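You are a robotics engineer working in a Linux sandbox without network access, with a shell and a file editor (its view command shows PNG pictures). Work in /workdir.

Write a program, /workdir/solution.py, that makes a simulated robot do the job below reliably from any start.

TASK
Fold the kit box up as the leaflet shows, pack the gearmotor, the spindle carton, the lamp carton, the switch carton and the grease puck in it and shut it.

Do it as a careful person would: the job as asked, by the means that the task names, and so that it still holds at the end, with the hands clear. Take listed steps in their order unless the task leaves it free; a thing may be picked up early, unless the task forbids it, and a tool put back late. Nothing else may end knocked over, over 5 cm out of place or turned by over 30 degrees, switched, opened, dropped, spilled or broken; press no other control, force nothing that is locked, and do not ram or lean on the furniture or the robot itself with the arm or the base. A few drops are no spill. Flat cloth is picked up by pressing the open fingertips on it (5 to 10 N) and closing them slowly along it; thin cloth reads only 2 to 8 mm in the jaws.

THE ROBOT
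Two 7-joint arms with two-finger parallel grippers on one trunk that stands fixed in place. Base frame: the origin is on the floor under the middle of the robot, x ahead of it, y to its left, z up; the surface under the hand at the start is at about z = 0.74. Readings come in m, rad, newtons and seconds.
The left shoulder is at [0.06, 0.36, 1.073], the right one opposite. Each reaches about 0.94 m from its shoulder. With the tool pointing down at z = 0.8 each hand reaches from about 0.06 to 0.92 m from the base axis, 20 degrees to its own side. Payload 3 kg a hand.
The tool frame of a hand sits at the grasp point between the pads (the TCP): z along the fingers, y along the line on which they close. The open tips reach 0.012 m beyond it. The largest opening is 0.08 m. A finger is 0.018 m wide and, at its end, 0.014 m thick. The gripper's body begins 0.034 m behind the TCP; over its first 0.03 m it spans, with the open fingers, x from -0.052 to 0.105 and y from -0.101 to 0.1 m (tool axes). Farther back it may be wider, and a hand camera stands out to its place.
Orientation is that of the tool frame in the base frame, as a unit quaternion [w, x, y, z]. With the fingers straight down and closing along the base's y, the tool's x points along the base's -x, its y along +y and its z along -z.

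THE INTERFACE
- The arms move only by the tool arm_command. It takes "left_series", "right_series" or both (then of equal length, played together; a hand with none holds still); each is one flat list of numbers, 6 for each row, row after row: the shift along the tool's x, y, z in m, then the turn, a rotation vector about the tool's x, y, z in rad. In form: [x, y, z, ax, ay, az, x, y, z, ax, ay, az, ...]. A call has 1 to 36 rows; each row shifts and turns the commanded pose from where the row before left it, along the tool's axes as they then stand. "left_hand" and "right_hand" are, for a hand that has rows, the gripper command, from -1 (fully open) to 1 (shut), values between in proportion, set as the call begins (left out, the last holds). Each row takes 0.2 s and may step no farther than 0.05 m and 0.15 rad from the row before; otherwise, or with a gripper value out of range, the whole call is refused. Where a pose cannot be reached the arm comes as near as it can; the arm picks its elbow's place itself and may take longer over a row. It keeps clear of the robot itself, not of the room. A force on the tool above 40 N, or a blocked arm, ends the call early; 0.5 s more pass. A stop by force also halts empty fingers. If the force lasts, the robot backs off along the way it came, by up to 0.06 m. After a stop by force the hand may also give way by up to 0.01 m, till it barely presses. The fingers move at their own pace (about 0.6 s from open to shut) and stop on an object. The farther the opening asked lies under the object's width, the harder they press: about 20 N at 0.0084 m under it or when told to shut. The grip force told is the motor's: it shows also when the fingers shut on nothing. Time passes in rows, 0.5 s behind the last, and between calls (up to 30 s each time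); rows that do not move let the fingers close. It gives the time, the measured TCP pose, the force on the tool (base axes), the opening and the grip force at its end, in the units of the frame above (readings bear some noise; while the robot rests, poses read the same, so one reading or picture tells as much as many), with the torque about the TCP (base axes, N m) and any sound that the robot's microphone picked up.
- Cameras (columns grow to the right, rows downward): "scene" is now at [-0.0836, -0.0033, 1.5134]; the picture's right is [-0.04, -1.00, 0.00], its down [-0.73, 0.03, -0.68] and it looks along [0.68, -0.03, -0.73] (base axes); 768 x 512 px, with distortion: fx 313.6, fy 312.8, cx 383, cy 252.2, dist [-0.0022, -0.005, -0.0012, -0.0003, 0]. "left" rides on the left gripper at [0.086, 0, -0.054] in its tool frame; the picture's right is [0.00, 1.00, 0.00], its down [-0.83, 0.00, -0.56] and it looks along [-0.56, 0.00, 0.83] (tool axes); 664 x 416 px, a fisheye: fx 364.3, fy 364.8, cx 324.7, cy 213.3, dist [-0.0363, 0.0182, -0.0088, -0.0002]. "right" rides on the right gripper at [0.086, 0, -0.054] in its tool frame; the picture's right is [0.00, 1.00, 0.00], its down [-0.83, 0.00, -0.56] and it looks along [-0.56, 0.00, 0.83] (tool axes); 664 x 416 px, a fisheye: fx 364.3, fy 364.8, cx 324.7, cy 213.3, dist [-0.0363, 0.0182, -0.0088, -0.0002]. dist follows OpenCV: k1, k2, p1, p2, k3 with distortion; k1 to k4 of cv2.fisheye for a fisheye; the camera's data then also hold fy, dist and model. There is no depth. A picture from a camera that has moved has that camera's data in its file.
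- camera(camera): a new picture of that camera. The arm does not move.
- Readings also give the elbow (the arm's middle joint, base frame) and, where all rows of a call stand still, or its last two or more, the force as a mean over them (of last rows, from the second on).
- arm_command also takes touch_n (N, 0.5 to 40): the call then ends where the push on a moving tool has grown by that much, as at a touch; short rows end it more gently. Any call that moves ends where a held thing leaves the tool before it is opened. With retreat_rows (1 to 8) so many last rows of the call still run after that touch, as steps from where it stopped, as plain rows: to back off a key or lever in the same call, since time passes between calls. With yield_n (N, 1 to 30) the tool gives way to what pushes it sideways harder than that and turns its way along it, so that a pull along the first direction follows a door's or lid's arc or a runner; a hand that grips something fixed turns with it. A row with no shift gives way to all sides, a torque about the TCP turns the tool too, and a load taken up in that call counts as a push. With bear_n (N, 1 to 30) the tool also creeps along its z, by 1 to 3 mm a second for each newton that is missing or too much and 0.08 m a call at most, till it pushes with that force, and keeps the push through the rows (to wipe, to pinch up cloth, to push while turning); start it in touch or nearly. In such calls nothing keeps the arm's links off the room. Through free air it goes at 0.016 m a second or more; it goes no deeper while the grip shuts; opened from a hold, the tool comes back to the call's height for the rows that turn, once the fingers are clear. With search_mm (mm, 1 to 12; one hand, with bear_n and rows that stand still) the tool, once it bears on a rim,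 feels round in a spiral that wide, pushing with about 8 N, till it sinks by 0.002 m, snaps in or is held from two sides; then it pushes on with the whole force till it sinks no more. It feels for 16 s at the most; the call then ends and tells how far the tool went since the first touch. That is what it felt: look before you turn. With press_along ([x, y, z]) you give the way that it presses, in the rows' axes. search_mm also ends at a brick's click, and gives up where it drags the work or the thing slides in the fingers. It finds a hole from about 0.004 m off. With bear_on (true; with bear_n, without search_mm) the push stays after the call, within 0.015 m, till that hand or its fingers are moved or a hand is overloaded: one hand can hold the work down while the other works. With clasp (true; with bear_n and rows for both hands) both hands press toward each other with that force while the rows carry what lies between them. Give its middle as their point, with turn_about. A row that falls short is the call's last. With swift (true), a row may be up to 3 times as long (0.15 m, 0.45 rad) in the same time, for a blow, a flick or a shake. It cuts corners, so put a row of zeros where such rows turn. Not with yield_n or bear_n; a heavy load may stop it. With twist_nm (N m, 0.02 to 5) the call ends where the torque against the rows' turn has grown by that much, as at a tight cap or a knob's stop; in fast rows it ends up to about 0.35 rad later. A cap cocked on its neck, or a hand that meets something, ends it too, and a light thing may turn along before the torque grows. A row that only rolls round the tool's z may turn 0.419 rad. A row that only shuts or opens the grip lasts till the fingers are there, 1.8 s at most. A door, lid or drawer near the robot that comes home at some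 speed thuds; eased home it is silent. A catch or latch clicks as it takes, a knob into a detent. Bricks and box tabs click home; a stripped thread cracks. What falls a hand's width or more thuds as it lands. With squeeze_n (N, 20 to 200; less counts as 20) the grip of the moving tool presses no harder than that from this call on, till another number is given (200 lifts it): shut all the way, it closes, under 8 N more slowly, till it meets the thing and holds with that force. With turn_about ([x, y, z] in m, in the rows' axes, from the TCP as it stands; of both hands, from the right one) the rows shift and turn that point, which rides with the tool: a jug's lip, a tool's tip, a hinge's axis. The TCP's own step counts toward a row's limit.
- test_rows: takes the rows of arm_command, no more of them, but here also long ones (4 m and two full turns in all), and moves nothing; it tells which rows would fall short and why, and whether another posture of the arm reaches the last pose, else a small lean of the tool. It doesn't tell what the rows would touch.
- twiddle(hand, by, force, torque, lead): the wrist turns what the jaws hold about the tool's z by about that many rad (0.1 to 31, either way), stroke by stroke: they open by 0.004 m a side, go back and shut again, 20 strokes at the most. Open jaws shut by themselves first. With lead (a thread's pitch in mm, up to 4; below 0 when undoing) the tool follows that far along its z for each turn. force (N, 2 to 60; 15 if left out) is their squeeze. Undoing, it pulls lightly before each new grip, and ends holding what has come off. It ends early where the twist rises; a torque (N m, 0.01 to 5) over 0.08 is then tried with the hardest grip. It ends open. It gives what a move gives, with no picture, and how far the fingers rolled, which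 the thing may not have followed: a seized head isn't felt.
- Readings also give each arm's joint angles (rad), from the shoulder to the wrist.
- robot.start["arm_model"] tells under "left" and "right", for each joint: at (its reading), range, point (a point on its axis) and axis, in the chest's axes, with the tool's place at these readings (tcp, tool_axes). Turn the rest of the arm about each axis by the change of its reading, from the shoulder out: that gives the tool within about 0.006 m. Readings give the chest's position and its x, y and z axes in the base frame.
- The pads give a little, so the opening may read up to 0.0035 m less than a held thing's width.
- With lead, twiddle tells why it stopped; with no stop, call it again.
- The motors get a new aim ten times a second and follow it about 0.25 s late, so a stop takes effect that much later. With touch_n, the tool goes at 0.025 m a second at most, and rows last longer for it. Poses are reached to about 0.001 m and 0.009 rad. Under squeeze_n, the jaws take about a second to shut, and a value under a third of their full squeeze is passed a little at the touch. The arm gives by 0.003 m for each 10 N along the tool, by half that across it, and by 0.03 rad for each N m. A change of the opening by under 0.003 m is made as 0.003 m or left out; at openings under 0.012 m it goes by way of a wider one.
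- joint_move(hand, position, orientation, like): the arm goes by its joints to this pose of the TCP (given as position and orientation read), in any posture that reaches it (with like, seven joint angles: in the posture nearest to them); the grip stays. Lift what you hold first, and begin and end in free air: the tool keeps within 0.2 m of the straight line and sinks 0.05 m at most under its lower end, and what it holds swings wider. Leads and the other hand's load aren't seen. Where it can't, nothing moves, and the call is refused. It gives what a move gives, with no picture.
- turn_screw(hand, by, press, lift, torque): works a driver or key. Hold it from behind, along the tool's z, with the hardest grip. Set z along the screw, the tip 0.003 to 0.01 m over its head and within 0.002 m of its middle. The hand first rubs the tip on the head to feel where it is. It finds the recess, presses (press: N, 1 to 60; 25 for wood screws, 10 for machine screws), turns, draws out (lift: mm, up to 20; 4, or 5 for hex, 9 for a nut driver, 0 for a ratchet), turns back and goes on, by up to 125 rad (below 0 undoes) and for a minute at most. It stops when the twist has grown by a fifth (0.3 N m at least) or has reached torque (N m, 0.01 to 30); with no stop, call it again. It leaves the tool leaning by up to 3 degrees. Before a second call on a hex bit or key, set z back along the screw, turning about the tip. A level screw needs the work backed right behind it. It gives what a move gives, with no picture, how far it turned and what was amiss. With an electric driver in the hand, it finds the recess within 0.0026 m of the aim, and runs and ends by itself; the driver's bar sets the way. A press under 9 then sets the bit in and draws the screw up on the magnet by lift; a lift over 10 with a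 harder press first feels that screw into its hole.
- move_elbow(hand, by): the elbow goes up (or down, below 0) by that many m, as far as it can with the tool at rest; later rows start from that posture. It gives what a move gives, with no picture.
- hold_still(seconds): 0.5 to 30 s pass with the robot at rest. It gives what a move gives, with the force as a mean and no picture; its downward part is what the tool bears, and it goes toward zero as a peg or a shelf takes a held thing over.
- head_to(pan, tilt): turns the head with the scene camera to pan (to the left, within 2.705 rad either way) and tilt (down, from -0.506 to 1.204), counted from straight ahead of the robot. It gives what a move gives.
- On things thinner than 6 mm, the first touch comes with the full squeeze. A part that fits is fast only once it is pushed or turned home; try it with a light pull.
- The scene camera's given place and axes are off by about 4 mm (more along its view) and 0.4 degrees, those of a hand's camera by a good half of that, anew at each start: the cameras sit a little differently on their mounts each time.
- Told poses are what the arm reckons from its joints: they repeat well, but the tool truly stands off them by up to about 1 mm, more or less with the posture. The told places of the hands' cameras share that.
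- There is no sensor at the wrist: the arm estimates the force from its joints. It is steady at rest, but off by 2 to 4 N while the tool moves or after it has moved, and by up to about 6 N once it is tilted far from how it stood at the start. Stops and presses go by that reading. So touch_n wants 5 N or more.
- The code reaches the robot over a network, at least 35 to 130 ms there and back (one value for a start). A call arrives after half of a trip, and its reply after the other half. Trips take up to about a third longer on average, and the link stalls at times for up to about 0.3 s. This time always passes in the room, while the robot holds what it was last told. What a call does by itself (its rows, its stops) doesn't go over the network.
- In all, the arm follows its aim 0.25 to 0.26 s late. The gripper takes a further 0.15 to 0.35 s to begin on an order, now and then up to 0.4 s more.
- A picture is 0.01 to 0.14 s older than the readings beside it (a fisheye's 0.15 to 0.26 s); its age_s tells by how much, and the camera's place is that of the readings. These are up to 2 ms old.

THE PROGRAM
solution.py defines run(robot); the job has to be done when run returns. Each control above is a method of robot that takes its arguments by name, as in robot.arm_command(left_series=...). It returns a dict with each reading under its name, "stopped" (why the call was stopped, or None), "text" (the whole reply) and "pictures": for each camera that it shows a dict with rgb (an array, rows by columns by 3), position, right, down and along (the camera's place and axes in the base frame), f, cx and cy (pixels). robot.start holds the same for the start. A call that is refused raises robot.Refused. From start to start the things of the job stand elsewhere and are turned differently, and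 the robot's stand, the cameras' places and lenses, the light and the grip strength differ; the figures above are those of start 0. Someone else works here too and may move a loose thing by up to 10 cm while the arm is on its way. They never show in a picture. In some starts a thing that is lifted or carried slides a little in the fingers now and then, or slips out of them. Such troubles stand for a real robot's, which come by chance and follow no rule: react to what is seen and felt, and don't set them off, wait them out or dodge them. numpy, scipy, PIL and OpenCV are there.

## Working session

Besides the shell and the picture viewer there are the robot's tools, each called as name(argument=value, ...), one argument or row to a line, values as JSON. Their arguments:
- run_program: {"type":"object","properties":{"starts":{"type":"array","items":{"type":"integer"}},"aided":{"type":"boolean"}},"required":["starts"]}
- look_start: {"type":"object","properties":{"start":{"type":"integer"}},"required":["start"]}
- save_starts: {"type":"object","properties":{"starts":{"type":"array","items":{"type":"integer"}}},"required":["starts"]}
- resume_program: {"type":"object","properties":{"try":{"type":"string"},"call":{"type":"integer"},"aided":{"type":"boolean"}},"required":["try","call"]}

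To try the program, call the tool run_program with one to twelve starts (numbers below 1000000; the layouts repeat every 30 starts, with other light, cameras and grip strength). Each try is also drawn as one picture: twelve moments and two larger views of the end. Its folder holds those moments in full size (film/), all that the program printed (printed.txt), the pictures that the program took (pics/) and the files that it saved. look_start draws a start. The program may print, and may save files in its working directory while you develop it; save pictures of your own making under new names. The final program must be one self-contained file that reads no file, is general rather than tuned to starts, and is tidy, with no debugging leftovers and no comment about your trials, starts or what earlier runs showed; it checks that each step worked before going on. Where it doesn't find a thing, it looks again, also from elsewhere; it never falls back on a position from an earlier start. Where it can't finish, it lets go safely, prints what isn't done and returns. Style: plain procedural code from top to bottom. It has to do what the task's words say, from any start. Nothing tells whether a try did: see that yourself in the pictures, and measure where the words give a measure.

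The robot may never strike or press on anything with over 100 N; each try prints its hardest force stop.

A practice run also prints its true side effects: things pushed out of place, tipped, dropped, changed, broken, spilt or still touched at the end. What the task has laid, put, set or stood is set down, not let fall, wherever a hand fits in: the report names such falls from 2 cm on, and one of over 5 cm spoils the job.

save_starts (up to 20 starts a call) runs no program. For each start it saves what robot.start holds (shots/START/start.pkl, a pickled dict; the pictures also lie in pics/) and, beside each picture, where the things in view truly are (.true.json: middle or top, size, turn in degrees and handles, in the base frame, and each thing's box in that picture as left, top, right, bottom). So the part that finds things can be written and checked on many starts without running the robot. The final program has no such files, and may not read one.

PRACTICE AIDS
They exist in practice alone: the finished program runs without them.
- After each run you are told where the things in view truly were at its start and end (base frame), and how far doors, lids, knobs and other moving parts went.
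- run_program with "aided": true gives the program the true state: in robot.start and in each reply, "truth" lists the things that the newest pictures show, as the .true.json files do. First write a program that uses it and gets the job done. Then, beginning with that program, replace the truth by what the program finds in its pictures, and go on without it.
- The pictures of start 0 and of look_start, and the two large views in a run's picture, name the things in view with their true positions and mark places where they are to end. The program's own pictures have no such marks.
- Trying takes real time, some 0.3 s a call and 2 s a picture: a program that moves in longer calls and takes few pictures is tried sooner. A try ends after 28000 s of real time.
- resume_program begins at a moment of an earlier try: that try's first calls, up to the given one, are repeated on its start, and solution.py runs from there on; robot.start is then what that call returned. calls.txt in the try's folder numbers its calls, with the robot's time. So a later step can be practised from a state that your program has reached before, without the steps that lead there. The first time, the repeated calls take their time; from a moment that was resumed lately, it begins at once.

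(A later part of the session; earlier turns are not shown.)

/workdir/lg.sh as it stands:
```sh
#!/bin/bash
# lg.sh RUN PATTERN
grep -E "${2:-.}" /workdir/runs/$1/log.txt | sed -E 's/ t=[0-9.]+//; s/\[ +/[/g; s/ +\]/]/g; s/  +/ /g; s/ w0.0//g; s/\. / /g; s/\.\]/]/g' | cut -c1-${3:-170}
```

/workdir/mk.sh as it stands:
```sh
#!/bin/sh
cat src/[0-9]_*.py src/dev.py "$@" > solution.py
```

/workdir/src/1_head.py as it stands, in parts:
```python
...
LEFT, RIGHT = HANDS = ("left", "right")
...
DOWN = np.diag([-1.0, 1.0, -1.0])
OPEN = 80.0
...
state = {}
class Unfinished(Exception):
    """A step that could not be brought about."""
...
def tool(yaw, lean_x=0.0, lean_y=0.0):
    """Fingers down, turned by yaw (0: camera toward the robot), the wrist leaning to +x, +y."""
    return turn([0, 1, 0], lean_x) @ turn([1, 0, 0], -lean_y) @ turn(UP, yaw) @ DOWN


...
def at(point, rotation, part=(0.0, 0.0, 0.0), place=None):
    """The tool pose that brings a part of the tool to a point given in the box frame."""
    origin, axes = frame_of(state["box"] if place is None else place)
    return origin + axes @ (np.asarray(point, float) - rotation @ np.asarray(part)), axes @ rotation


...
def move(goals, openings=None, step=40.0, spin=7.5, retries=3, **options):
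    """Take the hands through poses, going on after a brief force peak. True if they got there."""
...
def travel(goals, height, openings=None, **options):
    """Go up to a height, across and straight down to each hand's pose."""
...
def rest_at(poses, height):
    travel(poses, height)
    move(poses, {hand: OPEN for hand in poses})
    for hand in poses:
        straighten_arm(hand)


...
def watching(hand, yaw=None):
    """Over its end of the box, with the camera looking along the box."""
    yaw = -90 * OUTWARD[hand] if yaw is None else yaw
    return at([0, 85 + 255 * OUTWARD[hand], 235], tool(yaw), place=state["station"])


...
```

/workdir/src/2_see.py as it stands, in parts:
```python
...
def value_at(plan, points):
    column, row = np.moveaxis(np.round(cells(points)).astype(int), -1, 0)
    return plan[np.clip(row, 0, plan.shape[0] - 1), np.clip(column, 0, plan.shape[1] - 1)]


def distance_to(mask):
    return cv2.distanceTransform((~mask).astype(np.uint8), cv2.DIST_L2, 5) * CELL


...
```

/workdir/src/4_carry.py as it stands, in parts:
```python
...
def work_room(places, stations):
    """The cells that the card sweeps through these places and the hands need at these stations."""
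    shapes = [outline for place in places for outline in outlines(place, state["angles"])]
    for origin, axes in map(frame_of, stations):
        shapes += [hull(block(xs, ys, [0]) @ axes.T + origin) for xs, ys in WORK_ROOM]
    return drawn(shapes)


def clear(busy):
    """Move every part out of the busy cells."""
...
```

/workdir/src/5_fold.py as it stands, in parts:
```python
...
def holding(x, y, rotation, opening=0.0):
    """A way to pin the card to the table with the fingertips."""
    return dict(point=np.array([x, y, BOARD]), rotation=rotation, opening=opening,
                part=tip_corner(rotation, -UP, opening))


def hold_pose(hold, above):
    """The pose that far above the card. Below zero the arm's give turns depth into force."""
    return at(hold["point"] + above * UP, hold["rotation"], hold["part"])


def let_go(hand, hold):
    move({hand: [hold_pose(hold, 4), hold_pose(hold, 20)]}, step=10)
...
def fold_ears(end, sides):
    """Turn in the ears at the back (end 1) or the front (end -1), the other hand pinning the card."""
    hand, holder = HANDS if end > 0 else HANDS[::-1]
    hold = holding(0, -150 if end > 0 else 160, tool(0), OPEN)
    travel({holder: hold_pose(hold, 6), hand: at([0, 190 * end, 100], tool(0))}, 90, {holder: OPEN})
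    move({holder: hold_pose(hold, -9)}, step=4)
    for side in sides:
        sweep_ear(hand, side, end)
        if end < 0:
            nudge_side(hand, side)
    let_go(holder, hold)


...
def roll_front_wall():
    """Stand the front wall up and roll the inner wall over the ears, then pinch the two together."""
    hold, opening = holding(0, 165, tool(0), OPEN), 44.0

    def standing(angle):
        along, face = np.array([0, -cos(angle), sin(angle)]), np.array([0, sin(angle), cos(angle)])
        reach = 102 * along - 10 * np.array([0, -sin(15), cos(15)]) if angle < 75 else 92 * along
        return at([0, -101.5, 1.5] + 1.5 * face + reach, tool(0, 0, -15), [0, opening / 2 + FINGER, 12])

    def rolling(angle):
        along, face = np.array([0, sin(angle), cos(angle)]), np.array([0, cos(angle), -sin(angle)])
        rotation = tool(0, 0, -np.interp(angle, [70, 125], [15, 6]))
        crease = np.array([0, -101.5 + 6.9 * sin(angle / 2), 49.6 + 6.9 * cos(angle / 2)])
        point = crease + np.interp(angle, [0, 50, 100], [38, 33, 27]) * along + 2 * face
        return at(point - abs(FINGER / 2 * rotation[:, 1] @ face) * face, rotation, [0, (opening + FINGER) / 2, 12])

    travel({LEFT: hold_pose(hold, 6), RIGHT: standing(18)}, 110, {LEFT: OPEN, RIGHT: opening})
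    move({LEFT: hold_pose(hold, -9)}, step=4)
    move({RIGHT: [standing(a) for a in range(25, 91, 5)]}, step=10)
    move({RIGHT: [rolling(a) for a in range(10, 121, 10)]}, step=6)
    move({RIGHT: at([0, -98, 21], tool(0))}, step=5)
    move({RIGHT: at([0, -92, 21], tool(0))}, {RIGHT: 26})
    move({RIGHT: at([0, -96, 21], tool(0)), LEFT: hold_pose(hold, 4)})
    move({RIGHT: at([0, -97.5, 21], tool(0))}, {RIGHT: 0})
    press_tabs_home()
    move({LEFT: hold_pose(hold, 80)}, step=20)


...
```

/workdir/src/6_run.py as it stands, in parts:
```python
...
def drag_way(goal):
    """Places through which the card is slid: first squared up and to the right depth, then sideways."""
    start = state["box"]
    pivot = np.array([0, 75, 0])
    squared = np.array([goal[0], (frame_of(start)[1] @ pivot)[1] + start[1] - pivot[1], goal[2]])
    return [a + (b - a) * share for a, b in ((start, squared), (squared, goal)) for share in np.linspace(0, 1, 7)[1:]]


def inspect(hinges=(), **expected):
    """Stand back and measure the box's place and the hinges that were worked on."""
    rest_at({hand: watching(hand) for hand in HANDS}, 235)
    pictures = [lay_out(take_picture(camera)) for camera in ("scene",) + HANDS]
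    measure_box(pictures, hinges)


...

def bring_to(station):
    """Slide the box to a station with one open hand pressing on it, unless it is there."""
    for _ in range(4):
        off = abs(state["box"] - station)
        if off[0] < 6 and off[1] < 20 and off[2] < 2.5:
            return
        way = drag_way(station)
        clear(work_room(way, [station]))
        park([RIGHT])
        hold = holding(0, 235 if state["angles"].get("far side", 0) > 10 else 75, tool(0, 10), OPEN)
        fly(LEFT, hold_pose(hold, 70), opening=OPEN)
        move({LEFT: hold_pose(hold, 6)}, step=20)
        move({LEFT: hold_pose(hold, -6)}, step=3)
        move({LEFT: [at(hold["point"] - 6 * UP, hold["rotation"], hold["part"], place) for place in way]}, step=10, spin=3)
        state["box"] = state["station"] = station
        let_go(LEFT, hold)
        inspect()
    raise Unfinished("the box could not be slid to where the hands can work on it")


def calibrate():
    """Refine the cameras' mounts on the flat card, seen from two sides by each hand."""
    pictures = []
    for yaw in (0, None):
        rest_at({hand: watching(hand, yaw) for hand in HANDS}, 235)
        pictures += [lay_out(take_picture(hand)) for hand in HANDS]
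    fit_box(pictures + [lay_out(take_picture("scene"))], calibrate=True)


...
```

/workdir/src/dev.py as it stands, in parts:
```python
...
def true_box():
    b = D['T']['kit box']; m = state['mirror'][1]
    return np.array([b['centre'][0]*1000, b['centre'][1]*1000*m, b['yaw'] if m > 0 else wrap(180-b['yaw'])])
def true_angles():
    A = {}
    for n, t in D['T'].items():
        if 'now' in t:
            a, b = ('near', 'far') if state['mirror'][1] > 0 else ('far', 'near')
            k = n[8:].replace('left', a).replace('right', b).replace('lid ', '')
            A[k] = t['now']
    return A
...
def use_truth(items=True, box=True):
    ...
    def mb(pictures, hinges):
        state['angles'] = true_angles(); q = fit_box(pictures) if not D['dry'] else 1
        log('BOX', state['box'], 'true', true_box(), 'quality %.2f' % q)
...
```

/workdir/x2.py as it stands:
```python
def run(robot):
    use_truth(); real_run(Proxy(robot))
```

```bash
cd /workdir
python3 - <<'E'
s=open('src/6_run.py').read()
i=s.index('def bring_to'); j=s.index('def calibrate')
s=s[:i]+'''def slide_box(way):
    """Slide the card with a fingertip pressed on each end of it, or the finished tray by its front wall."""
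    if state["angles"].get("inner wall", 0) > 60:
        rest_at({hand: watching(hand) for hand in HANDS}, 235)
        travel({RIGHT: at([0, -97.5, 32], tool(0))}, 100, {RIGHT: 36})
        move({RIGHT: state["aim"][RIGHT]}, {RIGHT: 0})
        move({RIGHT: [at([0, -97.5, 32], tool(0), place=place) for place in way]}, step=10, spin=3)
        move({RIGHT: state["aim"][RIGHT]}, {RIGHT: 36})
        return
    inside = distance_to(~state["table"])
    end = max(y for y in range(190, 291, 10) if y == 190 or value_at(inside, at([0, y, 0], DOWN)[0]) > 30)
    holds = {LEFT: holding(0, end, tool(0, 8, 5)), RIGHT: holding(0, -70, tool(0, 8, -5))}
    travel({hand: hold_pose(hold, 6) for hand, hold in holds.items()}, 235, {hand: 0 for hand in HANDS})
    move({hand: hold_pose(hold, -5) for hand, hold in holds.items()}, step=3)
    move({hand: [hold_pose(hold, -5, place) for place in way] for hand, hold in holds.items()}, step=10, spin=3)
    move({hand: hold_pose(hold, 8, way[-1]) for hand, hold in holds.items()}, step=5)


def bring_to(station, slack=1.0):
    """Slide the box to a station, unless it is there."""
    for _ in range(4):
        if (abs(state["box"] - station) < slack * np.array([5, 12, 2.5])).all():
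            return
        way = drag_way(station)
        clear(work_room(way, [station]))
        slide_box(way)
        state["box"] = state["station"] = station
        inspect()
        slack += 0.5
    raise Unfinished("the box could not be slid to where the hands can work on it")


'''+s[j:]
s=s.replace("        bring_to(station)\n        step()","        bring_to(station, 3)\n        step()")
open('src/6_run.py','w').write(s)
s=open('src/5_fold.py').read()
s=s.replace("def hold_pose(hold, above):","def hold_pose(hold, above, place=None):").replace('hold["rotation"], hold["part"])\n\n\ndef let_go','hold["rotation"], hold["part"], place)\n\n\ndef let_go')
s=s.replace("hold = holding(0, -150 if end > 0 else 160, tool(0), OPEN)","hold = holding(0, -150 if end > 0 else 160, tool(0, 5), OPEN)")
s=s.replace("holding(0, 165, tool(0), OPEN), 44.0","holding(0, 165, tool(0, 5), OPEN), 44.0")
open('src/5_fold.py','w').write(s)
s=open('src/dev.py').read()
s=s.replace("state['angles'] = true_angles(); q =","state['angles'] = true_angles(); state['box'] = true_box(); q =")
open('src/dev.py','w').write(s)
E
./mk.sh x2.py; (python3 d5.py "range(15)" 1 a > /tmp/o1 2>&1 &  python3 d5.py "range(15,30)" 1 b > /tmp/o2 2>&1; wait); cat /tmp/o1 /tmp/o2 | cut -c1-150 | awk '!/x0/ || !/aa2[0-9] ha[34]/' | head -40
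```

```text
Not finished: no grip on the lamp carton is within reach
```

run_program(
  starts=[5,16,1,14],
  aided=true,
)

```text
start 5: the program ran to its end; ended at 109 s after 65 calls; force stops 0; side effects: none; picture: runs/056_start5/film.png
truly, at the start (base frame, m): kit box middle [0.682, -0.032, 0.741], turned 16.0 degrees; gearmotor middle [0.684, 0.517, 0.756], turned -162.0 degrees; kit box inside top [0.682, -0.03, 0.743], turned 16.0 degrees; spindle carton middle [0.633, -0.418, 0.757], turned 41.0 degrees; lamp carton middle [0.892, -0.376, 0.756], turned 3.0 degrees; switch carton middle [0.881, -0.207, 0.751], turned 156.0 degrees; grease puck middle [0.808, 0.323, 0.755], turned -97.0 degrees; kit box left front ear middle [0.6, -0.187, 0.741], turned to -0.0 degrees (shut 90.0, open 0.0); kit box left lid wing middle [0.508, 0.179, 0.741], turned to 0.0 degrees (shut 90.0, open 0.0); kit box left back ear middle [0.532, 0.057, 0.741], turned to 0.0 degrees (shut 90.0, open 0.0); kit box inner wall middle [0.73, -0.205, 0.741], turned to 0.0 degrees (shut 90.0, open 0.0); kit box wall top middle [0.723, -0.179, 0.741], turned to 0.0 degrees (shut 90.0, open 0.0); kit box lid middle [0.616, 0.206, 0.741], turned to 0.0 degrees (shut 90.0, open 0.0); kit box front wall middle [0.716, -0.153, 0.741], turned to -0.0 degrees (shut 90.0, open 0.0); kit box back wall middle [0.648, 0.09, 0.741], turned to -0.0 degrees (shut 90.0, open 0.0); kit box left side middle [0.566, -0.064, 0.741], turned to 0.0 degrees (shut 90.0, open 0.0)
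truly, at the end (base frame, m): kit box middle [0.595, -0.11, 0.742], turned 2.0 degrees; gearmotor middle [0.684, 0.517, 0.756], turned -162.0 degrees; kit box inside top [0.595, -0.109, 0.743], turned 2.0 degrees; spindle carton middle [0.671, -0.412, 0.757], turned 39.0 degrees; lamp carton middle [0.892, -0.376, 0.756], turned 3.0 degrees; switch carton middle [0.881, -0.207, 0.751], turned 156.0 degrees; grease puck middle [0.808, 0.323, 0.755], turned -97.0 degrees; kit box lid flap middle [0.585, 0.252, 0.742], turned to 0.2 degrees (shut 90.0, open 0.0); kit box inner wall middle [0.6, -0.29, 0.742], turned to 0.0 degrees (shut 90.0, open 0.0); kit box wall top middle [0.599, -0.263, 0.742], turned to 0.0 degrees (shut 90.0, open 0.0); kit box front wall middle [0.599, -0.236, 0.742], turned to 0.0 degrees (shut 90.0, open 0.0); kit box lid middle [0.588, 0.136, 0.741], turned to 0.0 degrees (shut 90.0, open 0.0); kit box left front ear middle [0.478, -0.241, 0.742], turned to 0.0 degrees (shut 90.0, open 0.0); kit box right front ear middle [0.719, -0.234, 0.742], turned to 0.0 degrees (shut 90.0, open 0.0); kit box right lid wing middle [0.699, 0.142, 0.742], turned to 0.4 degrees (shut 90.0, open 0.0); kit box left lid wing middle [0.477, 0.136, 0.742], turned to 0.3 degrees (shut 90.0, open 0.0)
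truly, parts that move: kit box left front ear turns from 90 (shut) to 0 (open) degrees: -0 at the start, -0 to -0 on the way, 0 at the end; kit box left lid wing turns from 90 (shut) to 0 (open) degrees: 0 at the start, 0 to 0.3 on the way, 0.3 at the end; kit box left back ear turns from 90 (shut) to 0 (open) degrees: 0 at the start, 0 to 0 on the way, 0 at the end; kit box inner wall turns from 90 (shut) to 0 (open) degrees: 0 at the start, 0 to 0 on the way, 0 at the end; kit box wall top turns from 90 (shut) to 0 (open) degrees: 0 at the start, 0 to 0 on the way, 0 at the end; kit box lid turns from 90 (shut) to 0 (open) degrees: 0 at the start, 0 to 0 on the way, 0 at the end; kit box front wall turns from 90 (shut) to 0 (open) degrees: -0 at the start, -0 to -0 on the way, 0 at the end; kit box back wall turns from 90 (shut) to 0 (open) degrees: -0 at the start, -0 to -0 on the way, -0 at the end
Not finished: the box could not be slid to where the hands can work on it

start 16: the program ran to its end; ended at 492 s after 267 calls; force stops 17, the hardest at 48 N; side effects: kit box left dust is still touched; picture: runs/056_start16/film.png
truly, at the start (base frame, m): kit box middle [0.472, -0.198, 0.741], turned 13.0 degrees; gearmotor middle [0.663, 0.149, 0.756], turned 42.0 degrees; kit box inside top [0.471, -0.196, 0.743], turned 13.0 degrees; spindle carton middle [0.419, -0.515, 0.757], turned 141.0 degrees; lamp carton middle [0.357, -0.423, 0.756], turned 109.0 degrees; switch carton middle [0.6, -0.58, 0.751], turned 94.0 degrees; grease puck middle [0.652, 0.33, 0.755], turned -65.0 degrees; kit box right lid wing middle [0.522, 0.07, 0.741], turned to 0.0 degrees (shut 90.0, open 0.0); kit box right back ear middle [0.56, -0.049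, 0.741], turned to 0.0 degrees (shut 90.0, open 0.0); kit box lid middle [0.415, 0.042, 0.741], turned to -0.0 degrees (shut 90.0, open 0.0); kit box back wall middle [0.443, -0.076, 0.741], turned to -0.0 degrees (shut 90.0, open 0.0); kit box right side middle [0.589, -0.17, 0.741], turned to 0.0 degrees (shut 90.0, open 0.0); kit box lid flap middle [0.388, 0.155, 0.741], turned to 0.0 degrees (shut 90.0, open 0.0); kit box left lid wing middle [0.306, 0.019, 0.741], turned to 0.0 degrees (shut 90.0, open 0.0); kit box left back ear middle [0.326, -0.104, 0.741], turned to 0.0 degrees (shut 90.0, open 0.0); kit box inner wall middle [0.513, -0.373, 0.741], turned to 0.0 degrees (shut 90.0, open 0.0)
truly, at the end (base frame, m): kit box middle [-0.019, 0.473, 0.079], turned 25.0 degrees; gearmotor middle [0.703, 0.151, 0.756], turned 43.0 degrees; kit box inside top [-0.019, 0.471, 0.078], turned 25.0 degrees; spindle carton middle [0.419, -0.515, 0.757], turned 141.0 degrees; lamp carton middle [0.522, -0.453, 0.756], turned 109.0 degrees; switch carton middle [0.6, -0.58, 0.751], turned 94.0 degrees; grease puck middle [0.701, 0.331, 0.755], turned -65.0 degrees; leaflet middle [0.787, -0.164, 0.873], turned -72.0 degrees
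truly, parts that move: kit box right lid wing turns from 90 (shut) to 0 (open) degrees: 0 at the start, 0 to 0.9 on the way, 0.9 at the end; kit box right back ear turns from 90 (shut) to 0 (open) degrees: 0 at the start, -32.4 to 167.4 on the way, 84.2 at the end; kit box lid turns from 90 (shut) to 0 (open) degrees: -0 at the start, -0 to 9.4 on the way, 5 at the end; kit box back wall turns from 90 (shut) to 0 (open) degrees: -0 at the start, -0 to 7.9 on the way, 4.9 at the end; kit box right side turns from 90 (shut) to 0 (open) degrees: 0 at the start, 0 to 148 on the way, 88.9 at the end; kit box lid flap turns from 90 (shut) to 0 (open) degrees: 0 at the start, 0 to 0.3 on the way, 0.3 at the end; kit box left lid wing turns from 90 (shut) to 0 (open) degrees: 0 at the start, 0 to 0.6 on the way, 0.6 at the end; kit box left back ear turns from 90 (shut) to 0 (open) degrees: 0 at the start, -27.9 to 171.2 on the way, 86.1 at the end
Not finished: the box could not be slid to where the hands can work on it

start 1: the program ran to its end; ended at 687 s after 369 calls; force stops 9, the hardest at 46 N; side effects: none; picture: runs/056_start1/film.png
truly, at the start (base frame, m): kit box middle [0.57, 0.065, 0.741], turned 155.0 degrees; gearmotor middle [0.682, 0.39, 0.756], turned 165.0 degrees; kit box inside top [0.57, 0.063, 0.743], turned 155.0 degrees; spindle carton middle [0.436, -0.456, 0.757], turned 104.0 degrees; lamp carton middle [0.637, -0.529, 0.756], turned -74.0 degrees; switch carton middle [0.665, -0.318, 0.751], turned -136.0 degrees; grease puck middle [0.468, 0.345, 0.755], turned 71.0 degrees; kit box left lid wing middle [0.566, -0.208, 0.741], turned to 0.0 degrees (shut 90.0, open 0.0); kit box lid flap middle [0.418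, -0.264, 0.741], turned to 0.0 degrees (shut 90.0, open 0.0); kit box left back ear middle [0.627, -0.1, 0.741], turned to 0.0 degrees (shut 90.0, open 0.0); kit box lid middle [0.467, -0.159, 0.741], turned to 0.0 degrees (shut 90.0, open 0.0); kit box right side middle [0.461, 0.115, 0.741], turned to 0.0 degrees (shut 90.0, open 0.0); kit box right front ear middle [0.514, 0.231, 0.741], turned to -0.0 degrees (shut 90.0, open 0.0); leaflet middle [0.857, -0.091, 0.873], turned -97.0 degrees; kit box front wall middle [0.623, 0.179, 0.741], turned to -0.0 degrees (shut 90.0, open 0.0); kit box right back ear middle [0.408, 0.001, 0.741], turned to 0.0 degrees (shut 90.0, open 0.0)
truly, at the end (base frame, m): kit box middle [0.567, 0.115, 0.743], turned 177.0 degrees; gearmotor middle [0.711, 0.409, 0.756], turned 165.0 degrees; kit box inside top [0.567, 0.113, 0.744], turned 177.0 degrees; spindle carton middle [0.436, -0.456, 0.757], turned 104.0 degrees; lamp carton middle [0.637, -0.529, 0.756], turned -74.0 degrees; switch carton middle [0.729, -0.397, 0.751], turned -136.0 degrees; grease puck middle [0.402, 0.43, 0.755], turned 71.0 degrees; kit box right front ear middle [0.494, 0.216, 0.774], turned to 91.0 degrees (shut 90.0, open 0.0); kit box wall top middle [0.574, 0.262, 0.755], turned to 97.3 degrees (shut 90.0, open 0.0); kit box inner wall middle [0.573, 0.238, 0.756], turned to 76.3 degrees (shut 90.0, open 0.0); kit box left front ear middle [0.649, 0.211, 0.774], turned to 89.1 degrees (shut 90.0, open 0.0); kit box front wall middle [0.573, 0.24, 0.747], turned to 12.8 degrees (shut 90.0, open 0.0); kit box lid flap middle [0.551, -0.247, 0.743], turned to -2.5 degrees (shut 90.0, open 0.0); kit box lid middle [0.556, -0.131, 0.745], turned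 to -3.4 degrees (shut 90.0, open 0.0); kit box right side middle [0.463, 0.12, 0.765], turned to 70.4 degrees (shut 90.0, open 0.0); kit box left lid wing middle [0.667, -0.139, 0.745], turned to 1.3 degrees (shut 90.0, open 0.0)
truly, parts that move: kit box left lid wing turns from 90 (shut) to 0 (open) degrees: 0 at the start, 0 to 1.4 on the way, 1.3 at the end; kit box lid flap turns from 90 (shut) to 0 (open) degrees: 0 at the start, -2.6 to 0.4 on the way, -2.5 at the end; kit box left back ear turns from 90 (shut) to 0 (open) degrees: 0 at the start, -33.5 to 167.8 on the way, 84.6 at the end; kit box lid turns from 90 (shut) to 0 (open) degrees: 0 at the start, -21.3 to 8.5 on the way, -3.4 at the end; kit box right side turns from 90 (shut) to 0 (open) degrees: 0 at the start, 0 to 143.9 on the way, 70.4 at the end; kit box right front ear turns from 90 (shut) to 0 (open) degrees: -0 at the start, -21.4 to 171.7 on the way, 91 at the end; kit box front wall turns from 90 (shut) to 0 (open) degrees: -0 at the start, -0 to 89.2 on the way, 12.8 at the end; kit box right back ear turns from 90 (shut) to 0 (open) degrees: 0 at the start, -21.3 to 172 on the way, 86.9 at the end
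Not finished: the front wall and the wall top and the inner wall would not stay folded

start 14: the program ran to its end; ended at 167 s after 106 calls; force stops 2, the hardest at 40 N; side effects: none; picture: runs/056_start14/film.png
truly, at the start (base frame, m): kit box middle [0.645, -0.025, 0.741], turned 52.0 degrees; gearmotor middle [0.484, 0.382, 0.756], turned -39.0 degrees; kit box inside top [0.644, -0.024, 0.743], turned 52.0 degrees; spindle carton middle [0.532, -0.357, 0.757], turned 135.0 degrees; lamp carton middle [0.578, -0.263, 0.756], turned 164.0 degrees; switch carton middle [0.686, -0.427, 0.751], turned -173.0 degrees; grease puck middle [0.578, 0.374, 0.755], turned -36.0 degrees; kit box right lid wing middle [0.519, 0.217, 0.741], turned to 0.0 degrees (shut 90.0, open 0.0); kit box left side middle [0.571, -0.119, 0.741], turned to 0.0 degrees (shut 90.0, open 0.0); kit box right back ear middle [0.622, 0.147, 0.741], turned to 0.0 degrees (shut 90.0, open 0.0); kit box left front ear middle [0.671, -0.198, 0.741], turned to 0.0 degrees (shut 90.0, open 0.0); kit box lid middle [0.452, 0.128, 0.741], turned to -0.0 degrees (shut 90.0, open 0.0); kit box back wall middle [0.547, 0.053, 0.741], turned to -0.0 degrees (shut 90.0, open 0.0); kit box left back ear middle [0.473, -0.042, 0.741], turned to 0.0 degrees (shut 90.0, open 0.0); kit box right side middle [0.72, 0.07, 0.741], turned to -0.0 degrees (shut 90.0, open 0.0); kit box lid flap middle [0.361, 0.2, 0.741], turned to -0.0 degrees (shut 90.0, open 0.0)
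truly, at the end (base frame, m): kit box middle [0.597, -0.106, 0.742], turned 2.0 degrees; gearmotor middle [0.486, 0.447, 0.756], turned -39.0 degrees; kit box inside top [0.597, -0.105, 0.743], turned 2.0 degrees; spindle carton middle [0.504, -0.411, 0.757], turned 135.0 degrees; lamp carton middle [0.579, -0.51, 0.756], turned 164.0 degrees; switch carton middle [0.686, -0.427, 0.751], turned -173.0 degrees; grease puck middle [0.612, 0.448, 0.755], turned -37.0 degrees; kit box inner wall middle [0.603, -0.286, 0.742], turned to 0.0 degrees (shut 90.0, open 0.0); kit box wall top middle [0.602, -0.259, 0.742], turned to 0.0 degrees (shut 90.0, open 0.0); kit box lid flap middle [0.586, 0.256, 0.742], turned to 0.7 degrees (shut 90.0, open 0.0); kit box front wall middle [0.601, -0.232, 0.742], turned to 0.0 degrees (shut 90.0, open 0.0); kit box lid middle [0.589, 0.14, 0.741], turned to 0.0 degrees (shut 90.0, open 0.0); kit box left front ear middle [0.481, -0.238, 0.742], turned to 0.0 degrees (shut 90.0, open 0.0); kit box right lid wing middle [0.7, 0.147, 0.742], turned to 0.6 degrees (shut 90.0, open 0.0); kit box left lid wing middle [0.479, 0.139, 0.742], turned to 0.6 degrees (shut 90.0, open 0.0); kit box right front ear middle [0.722, -0.23, 0.742], turned to 0.0 degrees (shut 90.0, open 0.0)
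truly, parts that move: kit box right lid wing turns from 90 (shut) to 0 (open) degrees: 0 at the start, 0 to 0.6 on the way, 0.6 at the end; kit box left side turns from 90 (shut) to 0 (open) degrees: 0 at the start, 0 to 0.2 on the way, 0.2 at the end; kit box right back ear turns from 90 (shut) to 0 (open) degrees: 0 at the start, 0 to 0.2 on the way, 0.2 at the end; kit box left front ear turns from 90 (shut) to 0 (open) degrees: 0 at the start, 0 to 0.1 on the way, 0 at the end; kit box lid turns from 90 (shut) to 0 (open) degrees: -0 at the start, -0 to -0 on the way, 0 at the end; kit box back wall turns from 90 (shut) to 0 (open) degrees: -0 at the start, -0 to -0 on the way, -0 at the end; kit box left back ear turns from 90 (shut) to 0 (open) degrees: 0 at the start, 0 to 0 on the way, 0 at the end; kit box right side turns from 90 (shut) to 0 (open) degrees: -0 at the start, -0 to -0 on the way, -0 at the end
Not finished: the box could not be slid to where the hands can work on it
```

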